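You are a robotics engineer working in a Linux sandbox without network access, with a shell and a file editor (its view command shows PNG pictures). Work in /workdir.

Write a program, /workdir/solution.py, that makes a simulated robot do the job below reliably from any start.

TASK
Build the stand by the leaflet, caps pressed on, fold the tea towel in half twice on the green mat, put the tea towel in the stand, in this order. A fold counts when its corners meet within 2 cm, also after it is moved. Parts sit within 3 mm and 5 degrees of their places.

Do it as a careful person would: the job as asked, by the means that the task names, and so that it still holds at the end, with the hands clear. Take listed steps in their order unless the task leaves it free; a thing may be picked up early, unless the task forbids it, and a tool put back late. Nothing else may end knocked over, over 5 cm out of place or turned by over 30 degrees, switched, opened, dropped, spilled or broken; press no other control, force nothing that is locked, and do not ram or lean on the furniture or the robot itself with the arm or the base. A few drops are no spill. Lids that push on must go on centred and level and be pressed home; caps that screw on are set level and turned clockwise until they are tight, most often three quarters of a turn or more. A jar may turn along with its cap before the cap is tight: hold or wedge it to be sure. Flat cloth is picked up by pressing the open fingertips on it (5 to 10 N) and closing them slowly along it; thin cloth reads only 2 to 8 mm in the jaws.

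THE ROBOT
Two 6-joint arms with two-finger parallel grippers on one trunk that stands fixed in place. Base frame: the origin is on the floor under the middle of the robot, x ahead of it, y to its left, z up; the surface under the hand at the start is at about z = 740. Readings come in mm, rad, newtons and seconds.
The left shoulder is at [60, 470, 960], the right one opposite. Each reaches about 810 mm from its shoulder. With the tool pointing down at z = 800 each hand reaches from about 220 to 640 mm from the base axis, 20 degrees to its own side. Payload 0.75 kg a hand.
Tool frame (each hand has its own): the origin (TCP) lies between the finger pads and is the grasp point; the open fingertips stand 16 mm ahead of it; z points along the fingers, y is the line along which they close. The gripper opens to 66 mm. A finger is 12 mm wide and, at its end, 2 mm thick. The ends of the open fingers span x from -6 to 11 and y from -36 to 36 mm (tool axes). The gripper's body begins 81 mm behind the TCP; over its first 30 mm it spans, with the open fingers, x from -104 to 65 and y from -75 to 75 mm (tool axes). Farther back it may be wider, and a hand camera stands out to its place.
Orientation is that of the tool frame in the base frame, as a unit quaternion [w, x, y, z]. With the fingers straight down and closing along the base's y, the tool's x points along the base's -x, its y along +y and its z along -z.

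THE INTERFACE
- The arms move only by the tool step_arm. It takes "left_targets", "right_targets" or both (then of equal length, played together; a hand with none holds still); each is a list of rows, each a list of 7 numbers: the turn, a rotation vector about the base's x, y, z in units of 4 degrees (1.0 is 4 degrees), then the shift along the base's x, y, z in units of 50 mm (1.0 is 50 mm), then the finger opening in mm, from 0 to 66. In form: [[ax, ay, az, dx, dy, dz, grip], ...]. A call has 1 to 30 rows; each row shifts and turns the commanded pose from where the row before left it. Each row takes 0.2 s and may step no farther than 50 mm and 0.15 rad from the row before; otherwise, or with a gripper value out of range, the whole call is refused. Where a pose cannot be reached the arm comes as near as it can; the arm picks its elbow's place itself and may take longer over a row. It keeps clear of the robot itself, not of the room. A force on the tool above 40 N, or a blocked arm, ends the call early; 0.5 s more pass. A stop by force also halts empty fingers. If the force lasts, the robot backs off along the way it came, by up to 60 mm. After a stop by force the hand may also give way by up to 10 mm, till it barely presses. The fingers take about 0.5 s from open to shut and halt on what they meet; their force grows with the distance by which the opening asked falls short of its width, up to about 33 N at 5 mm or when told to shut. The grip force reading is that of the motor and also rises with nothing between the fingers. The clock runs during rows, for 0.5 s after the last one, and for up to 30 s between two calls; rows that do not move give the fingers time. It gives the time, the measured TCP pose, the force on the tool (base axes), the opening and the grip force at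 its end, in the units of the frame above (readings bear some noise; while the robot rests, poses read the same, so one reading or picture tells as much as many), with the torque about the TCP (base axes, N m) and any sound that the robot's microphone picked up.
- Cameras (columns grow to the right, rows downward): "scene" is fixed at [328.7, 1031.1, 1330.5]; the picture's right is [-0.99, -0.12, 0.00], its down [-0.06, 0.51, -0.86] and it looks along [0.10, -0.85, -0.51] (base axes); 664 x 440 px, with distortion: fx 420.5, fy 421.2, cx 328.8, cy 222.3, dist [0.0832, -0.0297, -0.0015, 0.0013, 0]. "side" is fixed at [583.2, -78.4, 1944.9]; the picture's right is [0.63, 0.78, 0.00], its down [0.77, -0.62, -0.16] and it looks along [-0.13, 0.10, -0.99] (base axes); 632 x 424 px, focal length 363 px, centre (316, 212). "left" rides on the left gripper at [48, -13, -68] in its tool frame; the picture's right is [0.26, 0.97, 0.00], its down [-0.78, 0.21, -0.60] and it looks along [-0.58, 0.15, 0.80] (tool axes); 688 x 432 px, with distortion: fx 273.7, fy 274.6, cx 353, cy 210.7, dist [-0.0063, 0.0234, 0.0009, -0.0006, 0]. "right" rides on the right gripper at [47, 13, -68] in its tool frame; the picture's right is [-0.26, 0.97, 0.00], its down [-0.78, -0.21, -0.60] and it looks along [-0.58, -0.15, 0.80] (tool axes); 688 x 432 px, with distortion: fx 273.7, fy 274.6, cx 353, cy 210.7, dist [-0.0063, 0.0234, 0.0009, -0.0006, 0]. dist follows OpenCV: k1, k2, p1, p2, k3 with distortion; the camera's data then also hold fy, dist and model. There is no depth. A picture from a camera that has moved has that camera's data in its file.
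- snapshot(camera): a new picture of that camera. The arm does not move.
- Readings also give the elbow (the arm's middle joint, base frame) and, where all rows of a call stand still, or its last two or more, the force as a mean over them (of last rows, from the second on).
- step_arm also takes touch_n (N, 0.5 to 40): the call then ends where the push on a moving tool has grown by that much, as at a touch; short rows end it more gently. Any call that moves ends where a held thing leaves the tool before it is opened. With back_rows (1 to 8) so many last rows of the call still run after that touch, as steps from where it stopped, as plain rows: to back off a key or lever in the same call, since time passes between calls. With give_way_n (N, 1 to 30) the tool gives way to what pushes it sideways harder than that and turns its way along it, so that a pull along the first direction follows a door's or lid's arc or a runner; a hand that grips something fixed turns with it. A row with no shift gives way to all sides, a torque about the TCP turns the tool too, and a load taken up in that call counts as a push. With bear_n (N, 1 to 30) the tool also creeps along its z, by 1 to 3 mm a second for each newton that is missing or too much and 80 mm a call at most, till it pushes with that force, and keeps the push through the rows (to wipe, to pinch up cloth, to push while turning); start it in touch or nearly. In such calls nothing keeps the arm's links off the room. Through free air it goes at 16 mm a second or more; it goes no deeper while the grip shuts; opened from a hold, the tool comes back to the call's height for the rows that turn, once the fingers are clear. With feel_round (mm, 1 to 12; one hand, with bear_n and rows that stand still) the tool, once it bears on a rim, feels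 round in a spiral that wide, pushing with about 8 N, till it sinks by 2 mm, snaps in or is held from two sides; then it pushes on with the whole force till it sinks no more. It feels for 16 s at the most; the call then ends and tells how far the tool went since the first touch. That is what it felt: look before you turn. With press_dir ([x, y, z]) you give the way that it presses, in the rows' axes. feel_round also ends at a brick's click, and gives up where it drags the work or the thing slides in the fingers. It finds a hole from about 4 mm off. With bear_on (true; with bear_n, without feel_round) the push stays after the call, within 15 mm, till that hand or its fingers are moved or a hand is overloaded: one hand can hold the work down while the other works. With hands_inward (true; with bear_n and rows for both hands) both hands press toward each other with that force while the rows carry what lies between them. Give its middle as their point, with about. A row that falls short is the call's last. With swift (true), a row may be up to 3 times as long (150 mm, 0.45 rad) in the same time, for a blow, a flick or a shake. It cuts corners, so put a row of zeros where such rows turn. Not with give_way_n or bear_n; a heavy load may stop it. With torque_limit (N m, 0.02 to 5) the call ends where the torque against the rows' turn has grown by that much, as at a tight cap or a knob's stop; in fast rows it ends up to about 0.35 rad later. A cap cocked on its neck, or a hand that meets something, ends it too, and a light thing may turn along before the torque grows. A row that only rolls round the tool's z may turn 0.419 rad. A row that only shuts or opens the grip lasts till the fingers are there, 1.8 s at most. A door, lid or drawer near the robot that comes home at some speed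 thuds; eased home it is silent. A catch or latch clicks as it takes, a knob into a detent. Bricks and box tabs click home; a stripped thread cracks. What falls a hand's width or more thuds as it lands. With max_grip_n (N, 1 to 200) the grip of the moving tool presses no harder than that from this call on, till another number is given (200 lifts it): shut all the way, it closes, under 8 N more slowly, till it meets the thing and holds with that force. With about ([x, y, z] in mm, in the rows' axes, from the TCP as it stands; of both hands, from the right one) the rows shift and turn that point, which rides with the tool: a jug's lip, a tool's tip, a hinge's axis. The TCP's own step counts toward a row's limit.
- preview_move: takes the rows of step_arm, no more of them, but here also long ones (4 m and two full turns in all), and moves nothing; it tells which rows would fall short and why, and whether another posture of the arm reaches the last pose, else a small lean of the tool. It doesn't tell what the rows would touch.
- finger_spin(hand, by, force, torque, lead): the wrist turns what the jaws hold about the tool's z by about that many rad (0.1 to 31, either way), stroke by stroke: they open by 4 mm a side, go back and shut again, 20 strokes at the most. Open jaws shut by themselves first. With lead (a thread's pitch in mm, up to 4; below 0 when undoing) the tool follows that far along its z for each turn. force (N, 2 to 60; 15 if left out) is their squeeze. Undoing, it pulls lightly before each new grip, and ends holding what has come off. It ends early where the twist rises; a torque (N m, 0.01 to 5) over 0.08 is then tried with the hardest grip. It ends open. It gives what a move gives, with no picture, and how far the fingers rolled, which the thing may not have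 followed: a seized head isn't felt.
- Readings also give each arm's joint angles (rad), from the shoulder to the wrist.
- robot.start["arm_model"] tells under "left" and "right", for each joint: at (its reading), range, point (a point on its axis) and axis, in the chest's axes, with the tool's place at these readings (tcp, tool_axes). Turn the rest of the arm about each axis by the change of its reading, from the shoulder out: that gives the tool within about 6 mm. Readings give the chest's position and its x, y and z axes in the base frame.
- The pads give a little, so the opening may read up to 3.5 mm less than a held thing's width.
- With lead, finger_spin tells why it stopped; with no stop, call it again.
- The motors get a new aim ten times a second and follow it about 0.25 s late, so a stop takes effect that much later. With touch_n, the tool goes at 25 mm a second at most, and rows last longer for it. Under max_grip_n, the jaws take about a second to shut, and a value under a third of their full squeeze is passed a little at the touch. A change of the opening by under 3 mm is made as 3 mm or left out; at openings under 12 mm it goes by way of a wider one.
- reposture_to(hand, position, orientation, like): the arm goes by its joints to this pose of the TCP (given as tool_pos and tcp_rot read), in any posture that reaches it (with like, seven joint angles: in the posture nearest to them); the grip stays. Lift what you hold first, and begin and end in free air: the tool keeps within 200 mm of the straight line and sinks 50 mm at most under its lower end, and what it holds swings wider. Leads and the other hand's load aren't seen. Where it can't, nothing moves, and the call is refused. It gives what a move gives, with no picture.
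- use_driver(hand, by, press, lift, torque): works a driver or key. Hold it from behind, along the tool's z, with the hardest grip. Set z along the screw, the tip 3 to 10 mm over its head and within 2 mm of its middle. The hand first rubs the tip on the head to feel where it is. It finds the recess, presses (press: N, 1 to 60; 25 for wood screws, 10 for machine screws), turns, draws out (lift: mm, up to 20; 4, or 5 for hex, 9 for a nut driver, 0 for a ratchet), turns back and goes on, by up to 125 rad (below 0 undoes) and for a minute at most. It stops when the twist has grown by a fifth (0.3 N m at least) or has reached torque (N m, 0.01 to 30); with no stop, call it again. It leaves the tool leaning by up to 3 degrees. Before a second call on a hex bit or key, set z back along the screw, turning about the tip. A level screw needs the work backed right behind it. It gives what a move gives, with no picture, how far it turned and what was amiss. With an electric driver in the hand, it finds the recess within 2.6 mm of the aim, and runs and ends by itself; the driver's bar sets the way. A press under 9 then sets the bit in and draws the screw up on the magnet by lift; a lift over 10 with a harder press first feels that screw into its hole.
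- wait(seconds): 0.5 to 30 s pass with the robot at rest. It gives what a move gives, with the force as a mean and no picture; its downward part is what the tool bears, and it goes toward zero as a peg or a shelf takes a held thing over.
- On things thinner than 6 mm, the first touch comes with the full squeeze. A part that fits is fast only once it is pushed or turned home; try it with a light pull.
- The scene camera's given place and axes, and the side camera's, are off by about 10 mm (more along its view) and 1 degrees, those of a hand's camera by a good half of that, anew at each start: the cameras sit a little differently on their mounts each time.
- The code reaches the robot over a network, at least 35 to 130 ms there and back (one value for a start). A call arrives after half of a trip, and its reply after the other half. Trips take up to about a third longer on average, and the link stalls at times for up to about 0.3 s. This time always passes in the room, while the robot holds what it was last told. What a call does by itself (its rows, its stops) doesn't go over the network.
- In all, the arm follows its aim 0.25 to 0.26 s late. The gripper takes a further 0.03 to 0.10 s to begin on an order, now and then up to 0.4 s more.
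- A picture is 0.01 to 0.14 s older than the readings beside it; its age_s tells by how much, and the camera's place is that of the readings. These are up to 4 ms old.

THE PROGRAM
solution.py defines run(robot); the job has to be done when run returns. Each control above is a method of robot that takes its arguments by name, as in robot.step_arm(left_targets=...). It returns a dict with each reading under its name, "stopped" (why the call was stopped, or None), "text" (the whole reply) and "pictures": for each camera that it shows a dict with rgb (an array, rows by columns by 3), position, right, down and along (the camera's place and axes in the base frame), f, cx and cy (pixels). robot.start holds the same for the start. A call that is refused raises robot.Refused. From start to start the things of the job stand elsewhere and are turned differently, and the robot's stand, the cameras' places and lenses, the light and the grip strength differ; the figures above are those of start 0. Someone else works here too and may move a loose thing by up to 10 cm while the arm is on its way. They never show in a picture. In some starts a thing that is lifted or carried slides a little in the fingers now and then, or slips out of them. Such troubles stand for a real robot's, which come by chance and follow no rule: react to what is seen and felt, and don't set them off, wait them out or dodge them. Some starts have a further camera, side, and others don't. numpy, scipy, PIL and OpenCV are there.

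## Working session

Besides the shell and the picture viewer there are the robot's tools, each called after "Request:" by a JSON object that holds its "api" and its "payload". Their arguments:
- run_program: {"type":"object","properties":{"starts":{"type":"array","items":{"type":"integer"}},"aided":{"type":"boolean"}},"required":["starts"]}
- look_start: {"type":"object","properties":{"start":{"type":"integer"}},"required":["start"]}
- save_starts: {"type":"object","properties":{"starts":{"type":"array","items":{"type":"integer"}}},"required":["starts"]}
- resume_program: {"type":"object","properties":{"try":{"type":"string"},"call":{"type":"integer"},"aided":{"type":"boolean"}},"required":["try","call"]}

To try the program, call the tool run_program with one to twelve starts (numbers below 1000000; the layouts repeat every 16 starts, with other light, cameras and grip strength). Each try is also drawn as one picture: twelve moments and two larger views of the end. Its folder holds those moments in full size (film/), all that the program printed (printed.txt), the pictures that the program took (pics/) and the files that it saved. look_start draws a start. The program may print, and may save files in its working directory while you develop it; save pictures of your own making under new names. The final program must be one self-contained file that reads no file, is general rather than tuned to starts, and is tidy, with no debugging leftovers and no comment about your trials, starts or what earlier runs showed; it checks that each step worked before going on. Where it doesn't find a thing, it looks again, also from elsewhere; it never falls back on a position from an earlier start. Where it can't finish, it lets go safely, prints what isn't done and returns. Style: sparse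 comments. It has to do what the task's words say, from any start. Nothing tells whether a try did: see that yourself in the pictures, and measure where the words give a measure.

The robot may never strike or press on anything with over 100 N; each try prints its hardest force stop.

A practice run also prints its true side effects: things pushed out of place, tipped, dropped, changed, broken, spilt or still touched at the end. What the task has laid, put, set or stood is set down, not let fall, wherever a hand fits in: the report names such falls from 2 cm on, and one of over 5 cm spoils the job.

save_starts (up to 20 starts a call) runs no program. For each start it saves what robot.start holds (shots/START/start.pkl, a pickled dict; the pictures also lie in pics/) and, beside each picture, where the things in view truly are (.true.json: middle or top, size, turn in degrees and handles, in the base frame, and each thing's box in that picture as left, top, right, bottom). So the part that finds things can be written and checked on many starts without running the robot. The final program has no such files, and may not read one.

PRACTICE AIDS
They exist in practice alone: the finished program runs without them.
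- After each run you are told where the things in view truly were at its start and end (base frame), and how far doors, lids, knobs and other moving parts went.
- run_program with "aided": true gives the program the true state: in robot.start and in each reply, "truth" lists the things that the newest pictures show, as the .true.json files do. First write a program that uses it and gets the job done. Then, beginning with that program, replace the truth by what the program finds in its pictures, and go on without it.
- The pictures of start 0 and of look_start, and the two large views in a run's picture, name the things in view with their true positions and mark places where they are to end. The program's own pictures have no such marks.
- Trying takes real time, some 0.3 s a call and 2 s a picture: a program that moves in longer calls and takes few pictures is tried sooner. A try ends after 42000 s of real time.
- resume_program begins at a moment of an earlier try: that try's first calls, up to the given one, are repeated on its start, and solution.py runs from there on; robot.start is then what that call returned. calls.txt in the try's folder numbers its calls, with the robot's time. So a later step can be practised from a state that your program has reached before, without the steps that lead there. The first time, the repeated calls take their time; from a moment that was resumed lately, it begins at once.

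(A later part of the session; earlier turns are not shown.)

```bash
cd /workdir && cat src/b_arm.py src/f_hand.py
```

```text
# ---------------------------------------------------------------- arms

UPPER_ARM, FOREARM, HAND = np.array([59.6, 0.0, 300.0]), 300.0, 199.8
TIP = 16.0
OPEN = 66.0
SIDEWAYS = [0, 3, 5]
JOINT_LOW = np.array([-2.0, -1.6, 0.45, -2.6, 0.15, -2.9])
JOINT_HIGH = np.array([2.0, 1.17, 2.95, 2.6, 2.1, 2.9])
FRICTION, LOAD_FRICTION = rad([0.33, 0.1, 0.38, 0.15, 0.1, 0.2]), rad([0, 0.08, 0, 0, 0, 0])
SAG = rad([0.0, 0.13, 0.085, 0.0, 0.0, 0.0])
GIVE = rad([0.25, 0.25, 0.25, 0.8, 0.6, 0.8])


class Arm:
    """Kinematics, calibration and friction state of one arm."""

    def __init__(self, name, start):
        self.name = name
        self.side = 1 if name == 'left' else -1
        self.shoulder = np.array(start['arm_model'][name]['point'][1]) + start['chest position']
        self.errors = np.zeros(16)
        self.tint = np.ones(3, np.float32)
        self.grip, self.taken = OPEN, None
        self.update(start)
        self.aim, self.steps = self.read.copy(), 0
        self.slack = np.zeros(6)
        self.goal = self.pose
        self.mount = inverse(self.fk(self.read)) @ camera_pose(start['pictures'][name])

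    def update(self, reply):
        w, x, y, z = reply[self.name + '_tcp_rot']
        axes = Rotation.from_quat([x, y, z, w]).as_matrix()
        self.read = self.ik(frame(reply[self.name + '_tool_pos'], axes))
        self.opening = reply[self.name + '_grip_width']
        self.force = np.array(reply[self.name + '_contact_force'])

    def fk(self, q):
        upper = rz(q[0]) @ ry(q[1])
        fore = upper @ ry(q[2])
        axes = fore @ rz(q[3]) @ ry(q[4]) @ rz(q[5])
        return frame(self.shoulder + upper @ UPPER_ARM + FOREARM * fore[:, 2] + HAND * axes[:, 2], axes)

    def ik(self, pose):
        wrist = pose[:3, 3] - HAND * pose[:3, 2] - self.shoulder
        upper, crook = norm(UPPER_ARM), np.arctan2(UPPER_ARM[0], UPPER_ARM[2])
        bend = np.arccos(np.clip((wrist @ wrist - upper ** 2 - FOREARM ** 2) / (2 * upper * FOREARM), -1, 1))
        waist = bearing(wrist)
        lift = (np.arctan2(norm(wrist[:2]), wrist[2]) - crook
                - np.arctan2(FOREARM * np.sin(bend), upper + FOREARM * np.cos(bend)))
        rest = (rz(waist) @ ry(lift + bend + crook)).T @ pose[:3, :3]
        return np.array([waist, lift, bend + crook, bearing(rest[:, 2]),
                         np.arccos(np.clip(rest[2, 2], -1, 1)), np.arctan2(rest[2, 1], -rest[2, 0])])

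    def margin(self, pose):
        """How far the nearest joint is from its limit at this pose; below zero it is out of reach."""
        q = self.ik(pose)
        return min((q - JOINT_LOW).min(), (JOINT_HIGH - q).min())

    @staticmethod
    def load(q):
        """Rough gravity torque on each joint, N m."""
        fore = ry(q[1] + q[2])
        hand = fore @ rz(q[3]) @ ry(q[4])
        lever = np.cross(hand[:, 2], -0.7 * UP)
        elbow = lever[1] + 4.1 * fore[0, 2]
        shoulder = elbow + 0.024 * (ry(q[1]) @ UPPER_ARM)[0]
        return np.array([0.0, shoulder, elbow, lever @ fore[:, 2], lever @ hand[:, 1], 0.0])

    def offsets(self, q, errors=None):
        errors = self.errors if errors is None else errors
        flex = np.r_[0, errors[12:16], 0] * (self.load(q) - [0, 8, 4, 0, 0, 0])
        return rad(errors[:6] + flex)

    def true_camera(self, q, errors=None):
        errors = self.errors if errors is None else errors
        mount = frame(self.mount[:3, 3] + errors[6:9], spin(rad(errors[9:12])) @ self.mount[:3, :3])
        return self.fk(q + self.offsets(q, errors)) @ mount

    @property
    def pose(self):
        return self.fk(self.read + self.offsets(self.read))

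    def reading_for(self, pose):
        q = self.ik(pose)
        return q - self.offsets(q)

    def lag(self, q, slack):
        """How far the joints rest from their aim after moving in the directions slack (-1 to 1)."""
        load = self.load(q)
        return SAG * load - slack * (FRICTION + LOAD_FRICTION * np.abs(load))

    def torques(self, q, force):
        """The joint torques, in N m, with which the fingertips exert a force."""
        tip = apply(self.fk(q), TIP * UP)
        return np.array([(apply(self.fk(q + 1e-3 * joint), TIP * UP) - tip) @ force for joint in np.eye(6)])

    def natural_heading(self, point):
        return bearing(point - self.shoulder)


def camera_pose(picture):
    axes = np.array([picture['right'], picture['down'], picture['along']], float).T
    return frame(picture['position'], Rotation.from_matrix(axes).as_matrix())


class Rig:
    """Moves the arms to true poses and takes pictures."""

    def __init__(self, robot):
        self.robot = robot
        self.left, self.right = Arm('left', robot.start), Arm('right', robot.start)
        self.arms = (self.left, self.right)
        self.snaps = 0
        self.clock = 0.0  #dev
        self.calls = 0  #dev
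        self.truth = robot.start.get('truth')  #dev

    def note(self, reply):
        for arm in self.arms:
            arm.update(reply)
        self.snaps += bool(re.search(r'heard:.*snap', reply['text']))
        self.clock = reply['clock']  #dev
        self.calls += 1  #dev
        self.reply = reply  #dev
        for line in reply['text'].split('\n'):  #dev
            if 'sound' in line.lower() or 'heard' in line.lower(): say('   SOUND', self.calls, line)  #dev
        return reply

    def aim_at(self, arm, q):
        """Gives the arm an absolute aim: steps let its aim drift, and after a stop it is not known."""
        aim = arm.fk(q)
        x, y, z, w = Rotation.from_matrix(aim[:3, :3]).as_quat()
        with contextlib.suppress(self.robot.Refused):
            self.note(self.robot.reposture_to(hand=arm.name, position=aim[:3, 3].tolist(), orientation=[w, x, y, z]))
            arm.aim, arm.steps = q, 0

    def resync(self, arm, pose):
        q = arm.reading_for(pose)
        arm.goal, arm.slack = pose, np.clip((q - arm.read) / rad(0.3), -1, 1)
        self.aim_at(arm, q - arm.lag(q, arm.slack))

    def send(self, aims, grips=None, **options):
        """Plays joint aims, {arm: [q, ...]}, ramping to any new grips; returns why it was stopped, if it was."""
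        count, first = len(next(iter(aims.values()))), 0
        widths = {arm: np.linspace(arm.grip, (grips or {}).get(arm, arm.grip), count + 1)[1:] for arm in aims}
        while first < count:
            rows, part = {}, slice(first, first + 30)
            for arm, path in aims.items():
                poses = [arm.fk(q) for q in [arm.aim] + path[part]]
                rows[arm.name + '_targets'] = [
                    [*(deg(turn_of(b @ inverse(a))) / 4).tolist(), *((b - a)[:3, 3] / 50).tolist(), float(width)]
                    for a, b, width in zip(poses, poses[1:], widths[arm][part])]
                arm.aim, arm.grip, arm.steps = path[part][-1], widths[arm][part][-1], arm.steps + 1
            reply = self.note(self.robot.step_arm(**rows, **options))
            keep('step', self.calls, [(a.name, a.aim.copy(), a.read.copy(), a.force, np.array(reply[a.name + '_moment']), reply.get(a.name + '_mean force'), a.slack.copy()) for a in aims])  #dev
            stopped = reply['stopped'] or ('out of reach' if 'out of reach' in reply['text'] else None)
            if stopped: say('   STOP', stopped, [l for l in reply['text'].split('\n') if 'reach' in l])  #dev
            slip = re.search(r'row (\d+).*left the tool', stopped or '')
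            for arm in aims if stopped else ():
                arm.aim, arm.steps = arm.read, np.inf
            if slip and grips:
                # Cloth that shifts between moving jaws counts as lost.
                first += int(slip[1])
                for arm in aims:
                    arm.grip = widths[arm][first - 1]
                    self.aim_at(arm, aims[arm][first - 1])
            elif stopped:
                for arm in aims:
                    self.resync(arm, arm.pose)
                return stopped
            else:
                first += 30
        return None

    @staticmethod
    def eased(paths, speed):
        """The places on the paths, counted in poses, of rows that ease in and out."""
        spans = np.max([[max(norm((b - a)[:3, 3]), 270 * norm(turn_of(b @ inverse(a))), 1e-3)
                         for a, b in zip(path, path[1:])] for path in paths], axis=0)
        marks, steps = np.r_[0, np.cumsum(spans)], []
        while sum(steps) < marks[-1]:
            steps.insert(0, min(0.2 * speed, 6.0 * 2 ** min(len(steps), 4)))
        if len(steps) > 3:
            steps = [steps[0] / 2] + steps
        return np.interp(np.cumsum(steps) / sum(steps) * marks[-1], marks, np.arange(len(marks)))

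    def follow(self, paths, speed=180.0, pressing=False, push=None, **options):
        """Moves along {arm: [pose, ...]} together, at no speed a row to each pose.

        push is {arm: the force to exert, one for all poses or one for each}.
        """
        paths = {arm: [arm.goal] + path for arm, path in paths.items()}
        count = len(next(iter(paths.values())))
        places = self.eased(paths.values(), speed) if speed else range(1, count)
        aims, slacks = {}, {}
        for arm, path in paths.items():
            aims[arm] = []
            last, slack = arm.reading_for(path[0]), arm.slack
            for place in places:
                k = min(int(place), count - 2)
                pose = blend(path[k], path[k + 1], place - k)
                q = arm.reading_for(pose)
                if arm.margin(pose) < min(-0.06, arm.margin(path[0]) - 0.01) or abs(q[5] - last[5]) > 1:
                    raise Trouble(f'the {arm.name} arm cannot reach {pose[:3, 3].round()}')
                torque = arm.torques(q, np.resize(push[arm], (count - 1, 3))[min(int(np.ceil(place)), count - 1) - 1]) if push else np.zeros(6)
                slack = np.clip(slack + (q - last) / rad(0.1), -1, 1)
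                slack[1:3] = np.where(np.abs(torque) > 0.3, np.sign(torque), slack)[1:3]
                if pressing:
                    slack[1] = max(slack[1], 0.3)
                last = q
                aims[arm].append(q + GIVE * torque - arm.lag(q, slack))
            slacks[arm] = slack
        aims = self.within_limits(aims)
        for arm, path in paths.items():
            arm.goal, arm.slack = path[-1], slacks[arm]
        return self.send(aims, **options)

    @staticmethod
    def within_limits(aims):
        """Splits the rows that would step too far."""
        out = {arm: [] for arm in aims}
        for row in zip(*aims.values()):
            lasts = [out[arm][-1] if out[arm] else arm.aim for arm in aims]
            pairs = [(arm.fk(a), arm.fk(b)) for arm, a, b in zip(aims, lasts, row)]
            parts = int(max(max(norm((b - a)[:3, 3]) / 47, norm(turn_of(b @ inverse(a))) / 0.143) for a, b in pairs)) + 1
            for arm, a, b in zip(aims, lasts, row):
                out[arm] += [a + (b - a) * (k + 1) / parts for k in range(parts)]
        return out

    def move(self, arm, *poses, speed=180.0):
        """A free move; a wide turn of the wrist goes the way that its joint allows."""
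        if arm.steps > 10 and arm.goal[2, 3] > TABLE + 120:
            self.aim_at(arm, arm.aim)
        path = [arm.goal]
        for pose in poses:
            start, roll = path[-1], (arm.ik(path[-1])[5], arm.ik(pose)[5])
            if abs(roll[1] - roll[0]) > 1.5:
                for share in (0.25, 0.5, 0.75):
                    fingers = unit(start[:3, 2] + share * (pose[:3, 2] - start[:3, 2]))
                    axes = spin(np.cross(start[:3, 2], fingers)) @ start[:3, :3]
                    q = arm.ik(frame(blend(start, pose, share)[:3, 3], axes))
                    path.append(arm.fk(np.r_[q[:5], roll[0] + share * (roll[1] - roll[0])]))
            path.append(pose)
        self.move_together({arm: path[1:]}, speed)

    def move_together(self, paths, speed=180.0, **options):
        stopped = self.follow(paths, speed, **options)
        if stopped:
            raise Trouble(f'a move was stopped: {stopped}')

    def settle(self, *arms, within=1.0, tries=5):
        """Works off what friction left of the way to the goal."""
        for _ in range(tries):
            aims = {}
            for arm in arms:
                miss = arm.goal @ inverse(arm.pose)
                if max(norm((arm.goal - arm.pose)[:3, 3]), 130 * norm(turn_of(miss))) < within:
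                    continue
                q = arm.reading_for(arm.goal)
                due = np.abs(q - arm.read) > within * rad([0.055, 0.055, 0.08, 0.15, 0.15, 0.2])
                way = np.sign(q - arm.read)
                onward = due & (way * arm.slack > 0.99)
                arm.slack = np.where(due, way, arm.slack)
                aim = np.where(onward, arm.aim + q - arm.read, np.where(due, q - arm.lag(q, 0.85 * arm.slack), arm.aim))
                aims[arm] = [(arm.aim + aim) / 2, aim]
            if not aims or self.send(aims):
                break
            say('      settle', *[np.r_[(a.goal - a.pose)[:3, 3], deg(turn_of(a.goal @ inverse(a.pose)))] for a in aims])  #dev

    def home_in(self, arm, pose, within=0.35, tries=14):
        """Comes down onto pose again and again, each time with only the joints that are still off."""
        want = arm.reading_for(pose)
        out, radius = toward(want[0]), norm((pose[:3, 3] - arm.shoulder)[:2])
        away = rad([0.6, -1.2, -1.3, 0.8, 2.5, 1.0])
        lag, back = arm.lag(want, -np.sign(away)), arm.lag(want, np.sign(away))
        moving, count, still = np.ones(6, bool), np.zeros(6), arm.aim
        for attempt in range(tries):
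            rows = [want + away - back] * 2 + [want + share * away - lag for share in (0.5, 0.15, 0)]
            if self.send({arm: [np.where(moving, row, still) for row in rows]}):
                raise Trouble('the hand was stopped above the stand')
            count += moving
            lag += moving * (arm.read - arm.aim - lag) / np.minimum(count, 3)
            still = arm.aim.copy()
            still[SIDEWAYS] = (arm.read - (lag + back) / 2)[SIDEWAYS]
            miss, turn = apply(pose, TIP * UP) - apply(arm.pose, TIP * UP), turn_of(pose @ inverse(arm.pose))[2]
            allowed = within * (1 + 0.08 * attempt)
            swing = miss @ np.cross(UP, out)
            moving[0] = abs(swing) > allowed
            moving[[1, 2, 4]] = abs(miss @ out) > 1.3 * allowed or abs(miss[2]) > 2
            want[0] = arm.read[0] + moving[0] * swing / radius
            twist = turn - (want[0] - arm.read[0])
            moving[3], moving[5] = False, 130 * abs(twist) > allowed
            want[5] = arm.read[5] - twist
            say('      home', np.array([miss @ out, swing, miss[2], deg(turn)]), moving.astype(int))  #dev
            if not moving.any():
                break
        arm.goal, arm.slack = arm.pose, -np.sign(away)
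        arm.slack[SIDEWAYS] = 0
        return still - arm.read

    def jaws(self, arm, opening, rows=1, **options):
        arm.grip = opening
        self.send({arm: [arm.aim] * rows}, **options)
        return arm.opening

    def shoot(self, arm, tag=''):
        reply = self.robot.snapshot(camera=arm.name)
        picture = reply['pictures'][arm.name]
        self.truth = reply.get('truth')  #dev
        shot = Shot(picture, arm)
        say('   shot', self.calls + 1, arm.name, tag, 't', self.clock, arm.pose[:3, 3])  #dev
        self.calls += 1  #dev
        keep('shot', self.calls, tag, arm.name, {**picture, 'rgb': packed(picture['rgb']), 'tint': arm.tint}, arm.errors.copy(), arm.mount, arm.opening, self.truth)  #dev
        return shot


# ---------------------------------------------------------------- looking, taking and setting down

CAMERA_TURN = rad(14.5)
CLEAR = TABLE + 145


def leaned(arm, pose, pivot=None, margin=0.1):
    """The pose, leaned away from the shoulder about pivot just enough to be in reach."""
    pivot = pose[:3, 3] if pivot is None else pivot
    axis = toward(arm.natural_heading(pivot) - np.pi / 2)
    for angle in rad(np.arange(0, 60, 2.0)):
        option = frame(pivot, spin(axis * angle)) @ shifted(pose, -pivot)
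        if arm.margin(option) > margin or arm.ik(option)[4] < JOINT_LOW[4] + margin:
            return option
    return pose


def view_pose(arm, target, heading, distance, slant=9.0, tilt=0.0):
    """The camera faces heading and sees target slant degrees below its picture's top, tilt degrees off the vertical."""
    pose = tool_pose(target, heading - arm.side * CAMERA_TURN)
    sight = rz(heading) @ ry(np.pi - rad(slant)) @ UP
    pose = shifted(pose, -distance * sight - pose[:3, :3] @ arm.mount[:3, 3])
    pose = frame(target, spin(toward(heading - np.pi / 2) * rad(tilt - slant))) @ shifted(pose, -target)
    return leaned(arm, pose, target, 0.15)


def tip_pose(point, heading, pitch=0.0):
    """The tool with the lowest corner of its fingertips at point."""
    pose = tool_pose(point, heading, pitch)
    return shifted(pose, -pose[:3, :3] @ [8 * np.tanh(pitch * 8), 0, TIP])


def least_pitch(arm, point, heading, margin=0.12, most=40):
    for pitch in rad(np.arange(0, most + 1, 2.5)):
        if arm.margin(tip_pose(point, heading, pitch)) > margin:
            break
    return pitch


def handy(arm, point, heading):
    """heading or its opposite, whichever suits the wrist; it is biased toward the middle of the table."""
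    best = arm.natural_heading(point) - 0.25 * arm.side
    return best + wrap(heading - best, np.pi)


class Hands(Rig):
    """Moves that serve every kind of part."""

    def travel(self, arm, *poses, height=CLEAR, opening=None):
        """Goes to the first pose over the given height, and on through the others."""
        start, end = arm.goal, poses[0]
        over = [leaned(arm, raised(pose, height - pose[2, 3]), margin=0.0) for pose in (start, end) if pose[2, 3] < height - 1]
        if opening is not None and start[2, 3] < height - 1:
            self.move(arm, over.pop(0))
        arm.grip = arm.grip if opening is None else opening
        self.move(arm, *over, *poses)

    def rest(self, arm):
        self.travel(arm, tool_pose(arm.shoulder + [280, 0, 20], 0))

    def look(self, arm, target, heading, distance, slant=9.0, tilt=9.0, tag=''):
        self.travel(arm, view_pose(arm, target, heading, distance, slant, tilt), opening=OPEN if arm.grip else None)
        return self.shoot(arm, tag)

    def grasp(self, arm, pose, opening):
        """Comes down along the fingers and shuts them; returns the width held."""
        back = -pose[:3, 2]
        self.travel(arm, shifted(pose, 45 * back), shifted(pose, 22 * back), opening=opening)
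        self.settle(arm, within=2.5, tries=2)
        self.lower(arm, pose)
        arm.taken = pose
        return self.jaws(arm, 0)

    def lower(self, arm, pose):
        """Comes down to pose, the last of the way by the readings."""
        self.move(arm, raised(pose, 5), speed=50)
        for _ in range(2):
            left = arm.pose[2, 3] - pose[2, 3]
            if left > 1.2:
                self.sink(arm, [raised(arm.goal, -min(left - 0.3, 7))], arm.aim - arm.reading_for(arm.goal), 4.0)

    def let_go(self, arm, by=14.0):
        width = min(arm.opening + by, OPEN)
        if self.jaws(arm, width) < width - 4:
            self.jaws(arm, width, 3)
        arm.taken = None
        self.move(arm, leaned(arm, shifted(arm.goal, -30 * arm.goal[:3, 2]), margin=0.0), speed=100)

    def shove(self, arm, point, by):
        """Presses the open fingertips on a flat thing and slides it."""
        pose = leaned(arm, tip_pose(point, handy(arm, point, bearing(by))), point)
        self.travel(arm, raised(pose, 60), raised(pose, 20), opening=OPEN)
        self.move(arm, pose, speed=30)
        self.move_together({arm: [pose] * 3}, speed=0, push={arm: -6 * UP})
        self.move_together({arm: [shifted(pose, by)]}, speed=40, push={arm: -6 * UP})
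        self.move(arm, raised(arm.pose, 60), speed=80)

    def free_hands(self):
        """Puts back what the hands hold and takes them out of the way."""
        for arm in sorted(self.arms, key=lambda arm: arm.taken is not None):
            if arm.taken is not None and self.jaws(arm, 0) > 4:
                self.travel(arm, raised(arm.taken, 20))
                self.lower(arm, arm.taken)
            elif arm.grip < 1 < arm.opening:
                self.lay_down(arm)
            if arm.grip < 1:
                self.let_go(arm)
            self.rest(arm)

    def lay_down(self, arm):
        """Lowers held cloth until the fingertips are at the table or touch something, and opens wide."""
        with contextlib.suppress(Trouble):
            self.follow({arm: [leaned(arm, raised(arm.goal, TABLE + TIP + 10 - arm.goal[2, 3]))]}, 40, touch_n=12)
        self.let_go(arm, OPEN)

    def sink(self, arm, poses, bias, step):
        """Goes through poses in short rows, with the offset of the aim that home_in has found."""
        rows = []
        for a, b in zip([arm.goal] + poses, poses):
            count = int(norm((b - a)[:3, 3]) / step) + 1
            rows += [arm.reading_for(blend(a, b, (k + 1) / count)) + bias for k in range(count)]
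        arm.goal = poses[-1]
        return self.send({arm: rows + rows[-1:]})

    def press(self, arm, forces, floor):
        """Pushes straight down with each force in turn, until the tool is down to floor or something snaps in."""
        bias, snaps = arm.aim - arm.reading_for(arm.goal), self.snaps
        for force in forces:
            arm.goal = frame(at_height(arm.goal[:3, 3], arm.pose[2, 3]), arm.goal[:3, :3])
            if arm.goal[2, 3] < floor or self.snaps > snaps:
                break
            q = arm.reading_for(arm.goal)
            aim = q + bias + GIVE * arm.torques(q, -force * UP)
            stopped = self.send({arm: [(arm.aim + aim) / 2, aim, aim]})
            say('   press', force, (arm.pose - arm.goal)[:3, 3], deg(turn_of(arm.pose @ inverse(arm.goal))), arm.force)  #dev
            if stopped:
                break
```

```bash
cd /workdir/dev && grep -nE "OPEN|JOG|drag|TROUBLE|FAR|released|span|TOWEL" ../runs/144_start261/log.txt | cut -c1-170 | head -24; cat e60.py; cat > t125.py <<'EOF'
from lib import *
import pickle
start = pickle.load(open(glob.glob('../shots/*/start.pkl')[0],'rb'))
arms = [Arm('left', start), Arm('right', start)]
for cx, cy in ((462,-15),(462,30),(440,-15),(440,130),(462,80),(480,-20)):
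  for side in (0,1):
    corner = frame([cx,cy,CLOTH]) @ (frame([0,-60,0], rz(-np.pi/2)) if side else np.eye(4))
    out=[]
    for arm in arms:
      for flip in (0,1):
        stop, heading = apply(corner, [-22, 4, -1]), bearing(corner[:, 0]) + flip*np.pi
        widths = np.linspace(40, 10, 9)
        best=None
        for pitch in sorted(rad(np.arange(-40, 41, 2.5)), key=abs):
            poses = [frame(stop, spin(-corner[:3, 0] * 3.5 / (width + 2))) @ tip_pose(-width / 2 * corner[:3, 1], heading, pitch) for width in widths]
            m = min(map(arm.margin, poses))
            if m > 0.1: best = float(deg(pitch)); break
        out.append((arm.name[0], flip, best if best is None else round(best,1)))
    print(cx, cy, 'side' if side else 'end ', out)
EOF
python3 t125.py
```

```text
51:TOWEL [444. -75. 741.] -18.0 0.89 home [ 502. -101.  741.]
60:TOWEL [495. -93. 741.] -2.0 0.88 home [ 502. -101.  741.]
457:TOWEL [495. -93. 741.] -2.0 0.88 home [ 438. -101.  741.]
466:TOWEL [444. -96. 741.] 0.0 0.88 home [ 438. -101.  741.]
480:span 300.96 2.4 1.7
485:FAR edge [ 436.05  103.    433.49 -300.71] [np.True_, np.True_] lower [-3.95  6.    3.49  2.29]
489:FAR edge [ 435.61  102.46  434.08 -299.25] [np.True_, np.True_] lower [-4.39  5.46  4.08  3.75]
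490:released [437.85 -95.4 ] -0.22 [ -4.81 -13.99   4.82] [ 0.12 15.4   5.1 ]
505:OPEN left [454.11 -17.78] 4.02 0.76 -1.0 ledge 0.5 short 8.5
509:   drag [0.99 4.89 0.  ]
511:   drag [1.7  2.71 0.  ]
512:JOG [-1.72 -2.49  1.48] 22.5 9.5
515:OPEN left [451.15 -14.61] 4.02 0.81 1.0 ledge 1.0 short 2.5
520:FAR [278.71 -10.92   0.  ] 2.92 3.1
539:OPEN left [464.37 -14.67] 4.33 0.62 3.0 ledge 11.0 short 25.5
543:TROUBLE 955 the left arm cannot reach [470. -55. 758.] | match_corners even_out jog drag move_together follow
546:OPEN left [462.38 -11.66] 4.33 0.64 2.0 ledge 11.0 short 25.5
553:TROUBLE 971 the left arm cannot reach [470. -53. 758.] | match_corners even_out jog drag move_together follow
556:OPEN left [461.36 -11.41] 4.33 0.63 2.0 ledge 11.0 short 25.5
560:TROUBLE 985 the left arm cannot reach [469. -52. 758.] | match_corners even_out jog drag move_together follow
563:OPEN left [461.36 -11.41] 4.33 0.62 3.0 ledge 11.0 short 25.5
567:TROUBLE 997 the left arm cannot reach [469. -51. 758.] | match_corners even_out jog drag move_together follow
570:OPEN left [463.36 -11.36] 4.33 0.63 2.0 ledge 11.25 short 24.5
573:TROUBLE 1009 the left arm cannot reach [471. -51. 758.] | match_corners even_out jog drag move_together follow
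def last_state(run, tag):
    for l in open(f'/workdir/runs/{run:03d}_start{start_number()}/log.txt'):
        if l.startswith('CHECKPOINT ' + tag): return int(l.split(' t ')[0].split()[-1])
def rub(self, arm, pin, out, widths, force=8, tilt=0.0, lift=True):
    """One finger pins at pin, the other is at the given widths along out."""
    heading, push = handy(arm, pin, bearing(out) - np.pi / 2), {arm: -force * UP}
    def at(w): return frame(pin, spin(np.cross(UP, out) * rad(tilt))) @ tip_pose(w / 2 * out, heading)
    self.travel(arm, raised(at(widths[0]), 50), raised(at(widths[0]), 25), opening=widths[0])
    self.settle(arm, within=1.5)
    self.move(arm, at(widths[0]), speed=30)
    self.move_together({arm: [at(widths[0])] * 3}, speed=0, push=push)
    for a, b in zip(widths, widths[1:]):
        self.move_together({arm: [at(w) for w in np.linspace(a, b, int(abs(a - b) / 3) + 2)[1:]]}, speed=0, grips={arm: b}, push=push)
        self.jaws(arm, b, 2)
        say('RUB', b, arm.opening, tips(arm) - apply(arm.goal, TIP * UP)); self.shoot(arm, 'rub'); peek(self, 'rub')
    self.move(arm, raised(arm.pose, 15), raised(arm.goal, 70), speed=40)
def run(robot):
    try:
        self = restored(Job, robot, 130, last_state(130, 'smoothing'))
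        for arm in self.arms: self.aim_at(arm, arm.aim)
        arm = self.left
        c = peek(self, 'before')
        def show(tag):
            watch(self, self.left, c[0] + [-45, -10, 5], -np.pi / 2 + 0.2, 190, 62); peek(self, tag); self.watcher = None
        top = at_height(c[0], CLOTH + 5)
        X, Y = np.eye(3)[:2]
        show('a')
        rub(self, arm, top + [-55, -60, 0], Y, [4, 66], 8); show('p0')
        rub(self, arm, top + [-66, -22, 0], X, [4, 66], 8); show('p1')
        rub(self, arm, top + [-55, -54, 0], Y, [50, 0, 60], 8); show('p2')
        rub(self, arm, top + [-22, -54, 0], Y, [50, 0, 60], 8); show('p3')
    except Exception:
        say(traceback.format_exc())
462 -15 end  [('l', 0, 25.0), ('l', 1, -25.0), ('r', 0, None), ('r', 1, None)]
462 -15 side [('l', 0, None), ('l', 1, None), ('r', 0, -25.0), ('r', 1, 25.0)]
462 30 end  [('l', 0, 2.5), ('l', 1, -2.5), ('r', 0, None), ('r', 1, None)]
462 30 side [('l', 0, None), ('l', 1, None), ('r', 0, None), ('r', 1, None)]
440 -15 end  [('l', 0, 15.0), ('l', 1, -15.0), ('r', 0, 37.5), ('r', 1, -37.5)]
440 -15 side [('l', 0, None), ('l', 1, None), ('r', 0, -17.5), ('r', 1, 17.5)]
440 130 end  [('l', 0, 0.0), ('l', 1, 0.0), ('r', 0, None), ('r', 1, None)]
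440 130 side [('l', 0, 5.0), ('l', 1, -5.0), ('r', 0, None), ('r', 1, None)]
462 80 end  [('l', 0, 0.0), ('l', 1, 0.0), ('r', 0, None), ('r', 1, None)]
462 80 side [('l', 0, 30.0), ('l', 1, -30.0), ('r', 0, None), ('r', 1, None)]
480 -20 end  [('l', 0, None), ('l', 1, None), ('r', 0, None), ('r', 1, None)]
480 -20 side [('l', 0, None), ('l', 1, None), ('r', 0, -35.0), ('r', 1, 35.0)]
```

```bash
cd /workdir; cd dev; cat t120.py; python3 t120.py ../runs/14[234]_start2* | cut -c1-200
```

```text
# fold 1: pitch, measuring error, lower move, landing rel. to measured edge
import re,sys,glob,numpy as np
rows=[]
for r in sys.argv[1:]:
  for d in sorted(glob.glob(f'/workdir/runs/{r}*')):
    L=open(d+'/log.txt').read().split('\n'); f=lambda v:''.join(f'{x:4.0f}' for x in v); N=lambda s:[float(x) for x in re.findall(r'-?\d+\.\d*',s)]
    P=[l for l in L if re.match(r'PEEK \d+ laid1 ',l)]
    if not P: continue
    c=np.array(eval(P[-1].split()[3]),float)
    e=N([l for l in L if l.startswith('FAR edge')][-1]); m=np.reshape(e[:4],(2,2)); err=np.reshape(e[4:8],(2,2))
    pin=[N([l for l in L if l.startswith('PINCH '+h)][-1]) for h in('left','right')]
    rel=N([l for l in L if l.startswith('released')][-1])
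    low=c[[0,1],:2]; top=c[[3,2],:2]
    rows.append((int(d[-3:])%16,f"{d[14:17]} {d[-3:]} p{f([pin[0][0],pin[1][0]])} w{pin[0][1]:4.1f}{pin[1][1]:4.1f} pinx{f([pin[0][5],pin[1][5]])} at{f(m.mean(0))} | err{f(err[:,0])} lowmove{f((low-(m-err))[:,0])} land{f((top-m)[:,0])} hand{f([rel[3],rel[6]])} | x{f((top-low)[:,0])} y{f((top-low)[:,1])}"))
for k,s in sorted(rows): print('%2d'%k,s)
 0 ../ 240 p   5  22 w 2.7 2.7 pinx   6   7 at 444  39 | err   3   3 lowmove   7  -4 land   5   7 hand  -2  -4 | x   1  14 y  -1   8
 0 ../ 256 p   5  22 w 4.0 2.5 pinx   6   6 at 440  29 | err   5   3 lowmove   4  -1 land   1   8 hand  -1  -4 | x   2  12 y  -2   7
 1 ../ 257 p  12   0 w 3.7 2.2 pinx   5   6 at 416 -44 | err   1  -4 lowmove   3  -4 land   4   6 hand  -3  -1 | x   2   6 y  -3   4
 2 ../ 258 p  32   0 w 2.4 2.6 pinx   8   7 at 440 -48 | err   3   1 lowmove   5  -1 land   4  12 hand  -4  -2 | x   2  14 y  -1   9
 3 ../ 243 p   0  15 w 2.6 2.6 pinx   7   8 at 425  59 | err  -3  -1 lowmove   6  -3 land  11   9 hand  -2  -3 | x   2  11 y  -8   0
 3 ../ 259 p   0  15 w 3.0 2.7 pinx   7   9 at 429  59 | err  -2  -1 lowmove  11  -3 land  14   5 hand  -4  -2 | x   1   7 y  -7  -2
 4 ../ 244 p   0  12 w 2.7 2.5 pinx   7   8 at 426  61 | err   4   2 lowmove   7  -2 land   5   3 hand  -2  -3 | x   2   7 y  -7  -1
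 4 ../ 260 p   0  15 w 2.7 2.7 pinx   7   9 at 433  60 | err   7   2 lowmove  10  -2 land   5   4 hand  -2  -3 | x   2   8 y  -7  -1
 5 ../ 245 p  40   0 w 2.3 2.6 pinx   8   6 at 437 -98 | err  -4   4 lowmove   5  -3 land  18  11 hand  -3  -1 | x   9  18 y  -5   2
 5 ../ 261 p  40   0 w 2.7 3.1 pinx   7   7 at 435 -98 | err  -4   4 lowmove   2   0 land  12  17 hand  -5   0 | x   6  21 y  -2   6
 6 ../ 246 p   0  10 w 3.0 2.7 pinx   5   7 at 417  47 | err   0  -2 lowmove   4  -3 land   4   5 hand  -2  -3 | x   0   6 y  -7  -2
 6 ../ 262 p   0  12 w 2.8 2.8 pinx   7   8 at 427  43 | err   1   5 lowmove   8  -2 land  12   8 hand  -3  -1 | x   5  15 y  -8  -2
 7 ../ 247 p  20   0 w 2.8 2.8 pinx   7   6 at 406 -84 | err  -3  -4 lowmove   2  -2 land   8  13 hand  -4  -0 | x   3  11 y  -4   5
 7 ../ 263 p  20   0 w 2.8 3.1 pinx   6   7 at 418 -88 | err  -3  -4 lowmove   6  -2 land   9  10 hand  -3  -1 | x   0   8 y  -4   5
 8 ../ 248 p   0   0 w 2.0 2.4 pinx   8   8 at 415   5 | err  13  10 lowmove   3  -2 land  -8  -3 hand  -2  -3 | x   2   9 y  -4   6
 8 ../ 264 p   2   0 w 2.7 2.5 pinx   6   7 at 426  -7 | err  13   9 lowmove   5  -4 land  -4   3 hand  -4  -2 | x   4  16 y  -3   7
 9 ../ 249 p  15  12 w 2.7 2.4 pinx   7   8 at 438  -7 | err  -1  -4 lowmove   7  -1 land  10  11 hand  -2  -1 | x   2   8 y  -5   2
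 9 ../ 265 p  15  12 w 2.6 2.2 pinx   7   9 at 445  -4 | err  -3  -3 lowmove   7   0 land  10  11 hand  -3  -2 | x   0   8 y  -5  -1
10 ../ 234 p   0   0 w 2.8 2.8 pinx   5   6 at 423  -2 | err   4   7 lowmove   6  -4 land   4  -3 hand  -3  -3 | x   2   8 y  -6   1
10 ../ 250 p   0   0 w 4.8 2.6 pinx   5   6 at 414   7 | err   3   5 lowmove   3  -2 land   5   7 hand  -2  -3 | x   5  14 y  -4   5
10 ../ 266 p   0   0 w 2.8 2.8 pinx   6   7 at 428  -5 | err   3   7 lowmove   5  -4 land   5   1 hand  -4  -2 | x   3  12 y  -5   1
11 ../ 235 p   0  10 w 3.0 4.0 pinx   7   7 at 426  47 | err  -1  -2 lowmove   6  -1 land   8  17 hand  -3  -2 | x   1  16 y  -5   4
11 ../ 251 p   0  12 w 3.8 2.5 pinx   7   6 at 425  54 | err  -1  -0 lowmove   7  -3 land   8   9 hand  -4  -2 | x   0  12 y  -6   2
11 ../ 267 p   0  10 w 3.1 3.3 pinx   7   8 at 436  64 | err  -2  -1 lowmove   8  -1 land  14   9 hand  -2  -3 | x   4   9 y -11  -4
12 ../ 236 p  28   0 w 2.9 2.7 pinx   9   7 at 442 -58 | err   4  -4 lowmove  10  -2 land   6  14 hand  -3  -2 | x   0  12 y  -2   6
12 ../ 252 p  30   2 w 2.6 2.6 pinx   8   7 at 438 -49 | err   1  -4 lowmove   6  -3 land   4  11 hand  -3  -1 | x  -1  10 y  -4   2
12 ../ 268 p  32   2 w 2.8 2.8 pinx   8   7 at 437 -54 | err  -1  -4 lowmove   8  -2 land  10  18 hand  -4  -0 | x   1  15 y  -2   7
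13 ../ 237 p   0   5 w 2.2 2.7 pinx   7   9 at 431  28 | err   6  10 lowmove   7  -2 land   2  -1 hand  -4  -1 | x   1  11 y  -6   2
13 ../ 253 p   0   2 w 2.3 2.9 pinx   6   7 at 430  23 | err   7  10 lowmove   6  -2 land  -1  -5 hand  -4  -2 | x   0   7 y  -7  -2
13 ../ 269 p   0   5 w 3.4 2.9 pinx   7   8 at 419  34 | err   7  11 lowmove   5  -1 land   5   1 hand  -1  -3 | x   7  13 y  -3   4
14 ../ 238 p   0   0 w 3.4 4.0 pinx   5   7 at 427  10 | err  -1   2 lowmove   5  -2 land   8   6 hand  -4  -2 | x   2  10 y  -7   2
14 ../ 254 p   0   0 w 2.5 2.7 pinx   6   7 at 416  10 | err  -1   1 lowmove   4  -3 land   4  -0 hand  -2  -2 | x  -1   4 y  -7  -2
15 ../ 255 p   5  25 w 2.3 2.7 pinx   6   9 at 443  41 | err  -1   4 lowmove   8  -3 land   6   4 hand  -3  -3 | x  -3  11 y  -3   5
```

```bash
cd /workdir/dev && python3 t120.py 139 140 141 | cut -c1-200 | grep -E "^ ?(5|12|7|2) "; grep -n " edge t" ../runs/144_start261/log.txt; cat t97.py; cat ../src/e_find.py | sed -n '/^class ClothView/,$p'
```

```text
 2 139 226 p  35   2 w 2.4 2.9 pinx   8   7 at 442 -55 | err   5   0 lowmove   6  -2 land   7   4 hand  -4  -1 | x   6   6 y  -6   1
 5 139 229 p  40   0 w 2.3 2.0 pinx   7   6 at 430 -97 | err  -5   3 lowmove   3  -3 land  16   5 hand  -4  -1 | x   8  11 y  -6   0
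 7 139 231 p  10   0 w 3.1 2.7 pinx   6   7 at 395 -61 | err -54  -2 lowmove  -4   0 land  14   4 hand  -2  -2 | x -36   2 y   6   7
482:   shot 847 left edge t 1516.2 [404.55  49.13 799.77]
483:   shot 848 right edge t 1516.2 [ 404.78 -250.09  801.28]
486:   shot 851 left edge t 1517.9 [403.77  50.44 784.45]
487:   shot 852 right edge t 1517.9 [ 404.79 -248.64  785.4 ]
from lib import *
r=sys.argv[1]; a,b=map(int,sys.argv[2:4])
S=[s for s in shots(r) if a<=s.n<=b and s.arm.name==(sys.argv[4] if len(sys.argv)>4 else s.arm.name)]
for s in S: print(s.n,s.tag,[(t['name'][:5],t['centre'],t['yaw']) for t in s.truth if 'centre' in t and t['centre'][1]<-150 and t['name'][:3] not in ('tea','pri')])
grid([s.rgb for s in S][:6],cols=2,labels=[s.n for s in S],scale=0.8)
class ClothView:
    """Tells cloth from what it lies on in some pictures. Poses of cloth are level."""

    level, region = CLOTH, ((150, -480), (780, 460))

    def __init__(self, shots, mat):
        self.shots, self.mat = shots, mat

    def merits(self, chart):
        colours = chart.colours(self.shots, self.level)
        cloth = np.isin(colours, (PALE, RED)) | on_mat(chart, self.mat, 6) & np.isin(colours, (WOOD, DARK))
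        return np.select([cloth, colours == UNSEEN], [1, 0], -1).astype(np.float32)

    def whole(self, half, ahead=0.0):
        """The rectangle of cloth with these half sizes, x pointing roughly ahead, and how well it fits."""
        chart = Chart(*self.region, 3.0)
        pose, share = best_rectangle(chart, self.merits(chart), *half, 24, 2.0)
        return raised(pose if pose[:3, 0] @ toward(ahead) > 0 else pose @ HALF_TURN, self.level), share

    def corner(self, guess, side, legs, reach, turns=12):
        """The corner near guess, where the edge that x points out of meets the one on the given side, and how clear it is.

        legs are the lengths of the two edges to go by.
        """
        size = max(legs) + 1.5 * reach + 10
        chart, peaks = Chart(guess[:2, 3] - size, guess[:2, 3] + size, 1.0), []
        merits = self.merits(chart)
        x, y = np.meshgrid(*[np.arange(-leg - reach - 6, reach + 7) for leg in legs[::-1]], indexing='ij')
        spots, near = np.stack([x + 0.5, side * (y + 0.5), 0 * x], -1), np.maximum(np.abs(x), np.abs(y)) <= reach
        for turn in rad(np.arange(-turns, turns + 1, 1.5)):
            pose = guess @ frame(axes=rz(turn))
            seen = lookup(merits, chart.cells(apply(pose, spots - [0.5, side * 0.5, 0])), cv2.INTER_NEAREST)
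            shares = []
            for axis, leg in enumerate(legs):
                steps = np.mean([(np.roll(seen, k, axis) > 0) & (np.roll(seen, -1 - k, axis) < 0) for k in range(5)], axis=0)
                total = np.cumsum(steps, 1 - axis)
                shares.append((total - np.roll(total, leg, 1 - axis)) / leg)
            merit = np.sqrt(np.maximum(shares[0] * shares[1], 0)) * near
            peaks.append((merit.max(), pose @ frame(spots.reshape(-1, 3)[merit.argmax()])))
        share, pose = max(peaks, key=lambda peak: peak[0])
        return pose, share

    def covered(self, corner, side):
        """For what length each edge of a corner, first the one that x points out of, borders on neither mat nor table."""
        chart, along = Chart(corner[:2, 3] - 100, corner[:2, 3] + 100, 1.0), np.arange(-80.0, 12)
        edges = [[[12, side * y, 0] for y in along], [[x, side * 12, 0] for x in along]]
        colours = lookup(chart.colours(self.shots, CLOTH), chart.cells(apply(corner, edges)), cv2.INTER_NEAREST)
        return np.isin(colours, (DARK, PALE)).sum(1)

    def shortfall(self, corner):
        """Where along the y of a corner the pile ends, and how far its top layer, told by the red band, stops short of that."""
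        along, found = np.arange(-95.0, 30), []
        for inset in (14, 24, 34):
            spots = apply(corner, np.stack(np.broadcast_arrays(np.arange(-3.0, 4)[:, None] - inset, along, 3.0), -1))
            colours = self.shots[0].colour_at(spots)
            cloth = np.flatnonzero(np.isin(colours, (PALE, RED, WOOD)).mean(0) > 0.5)
            band = np.flatnonzero(np.convolve((colours == RED).mean(0), np.ones(8), 'valid') > 6.8)
            if len(cloth) and len(band):
                end = along[cloth[np.argmax(np.r_[np.diff(cloth), 99] > 8)]]
                found.append((end, end - along[band[0]] - BAND))
        return max(found, key=lambda pair: pair[1]) if found else (0, np.inf)

    def ledge(self, corner):
        """How far the top layer, told by its shadow, stops short of the pile's edge along the x of a corner."""
        shot, across, found = self.shots[0], np.arange(-60, 25, 0.5), []
        spots = apply(corner, np.stack(np.broadcast_arrays(across, -np.arange(14.0, 64)[:, None], 3.0), -1))
        shade = cv2.GaussianBlur(np.log(lookup(shot.smooth[..., 2], shot.project(spots)) + 20), (0, 0), sigmaX=0.8, sigmaY=1.5)
        lengthwise, crosswise = np.abs(np.gradient(shade, 1.0, 0.5))
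        colours = shot.colour_at(spots)
        edges = (crosswise > 0.035 + 0.7 * cv2.dilate(lengthwise, np.ones((3, 1)))) & (cv2.erode(colours, np.ones((7, 7))) != UNSEEN)
        for edge, cloth in zip(edges, np.isin(colours, (PALE, RED, WOOD))):
            if edge.any() and cloth.any():
                found.append(across[cloth][np.argmax(np.r_[np.diff(across[cloth]), 99] > 4)] - across[edge.argmax()])
        return np.median(found or [0])


class StandView(ClothView):
    """Cloth in the stand, whose floor is pale too, but greyer."""

    level = BASE + 1.0

    def __init__(self, shots, mat, stand):
        super().__init__(shots, mat)
        self.region = stand[:2, 3] - 210, stand[:2, 3] + 210
        for shot in shots:
            red, _, blue = (cv2.GaussianBlur(channel, (0, 0), 1) for channel in shot.tinted())
            floor = shot.cover([list(itertools.product((-118, 0, 118), (-88, 88), [0]))], stand) > 0
            warmth, pale = red / blue, shot.colours == PALE
            grey = warmth < np.percentile(np.r_[warmth[pale & floor], 1], (10, 80)).mean()
            shot.colours[pale & grey | ~floor & np.isin(shot.colours, (WOOD, DARK))] = GREEN
```

```bash
cd /workdir/dev && grep -vE "home|settle|STAND|check|cal t|   cap |PECK|HELD" ../runs/144_start267/log.txt | awk '/TROUBLE 238/,/CHECKPOINT part 6/' | grep -vE "shot .* (stand|survey|hover|engaged|ref) t" | cut -c1-210 | head -120
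```

```text
(no output)
```

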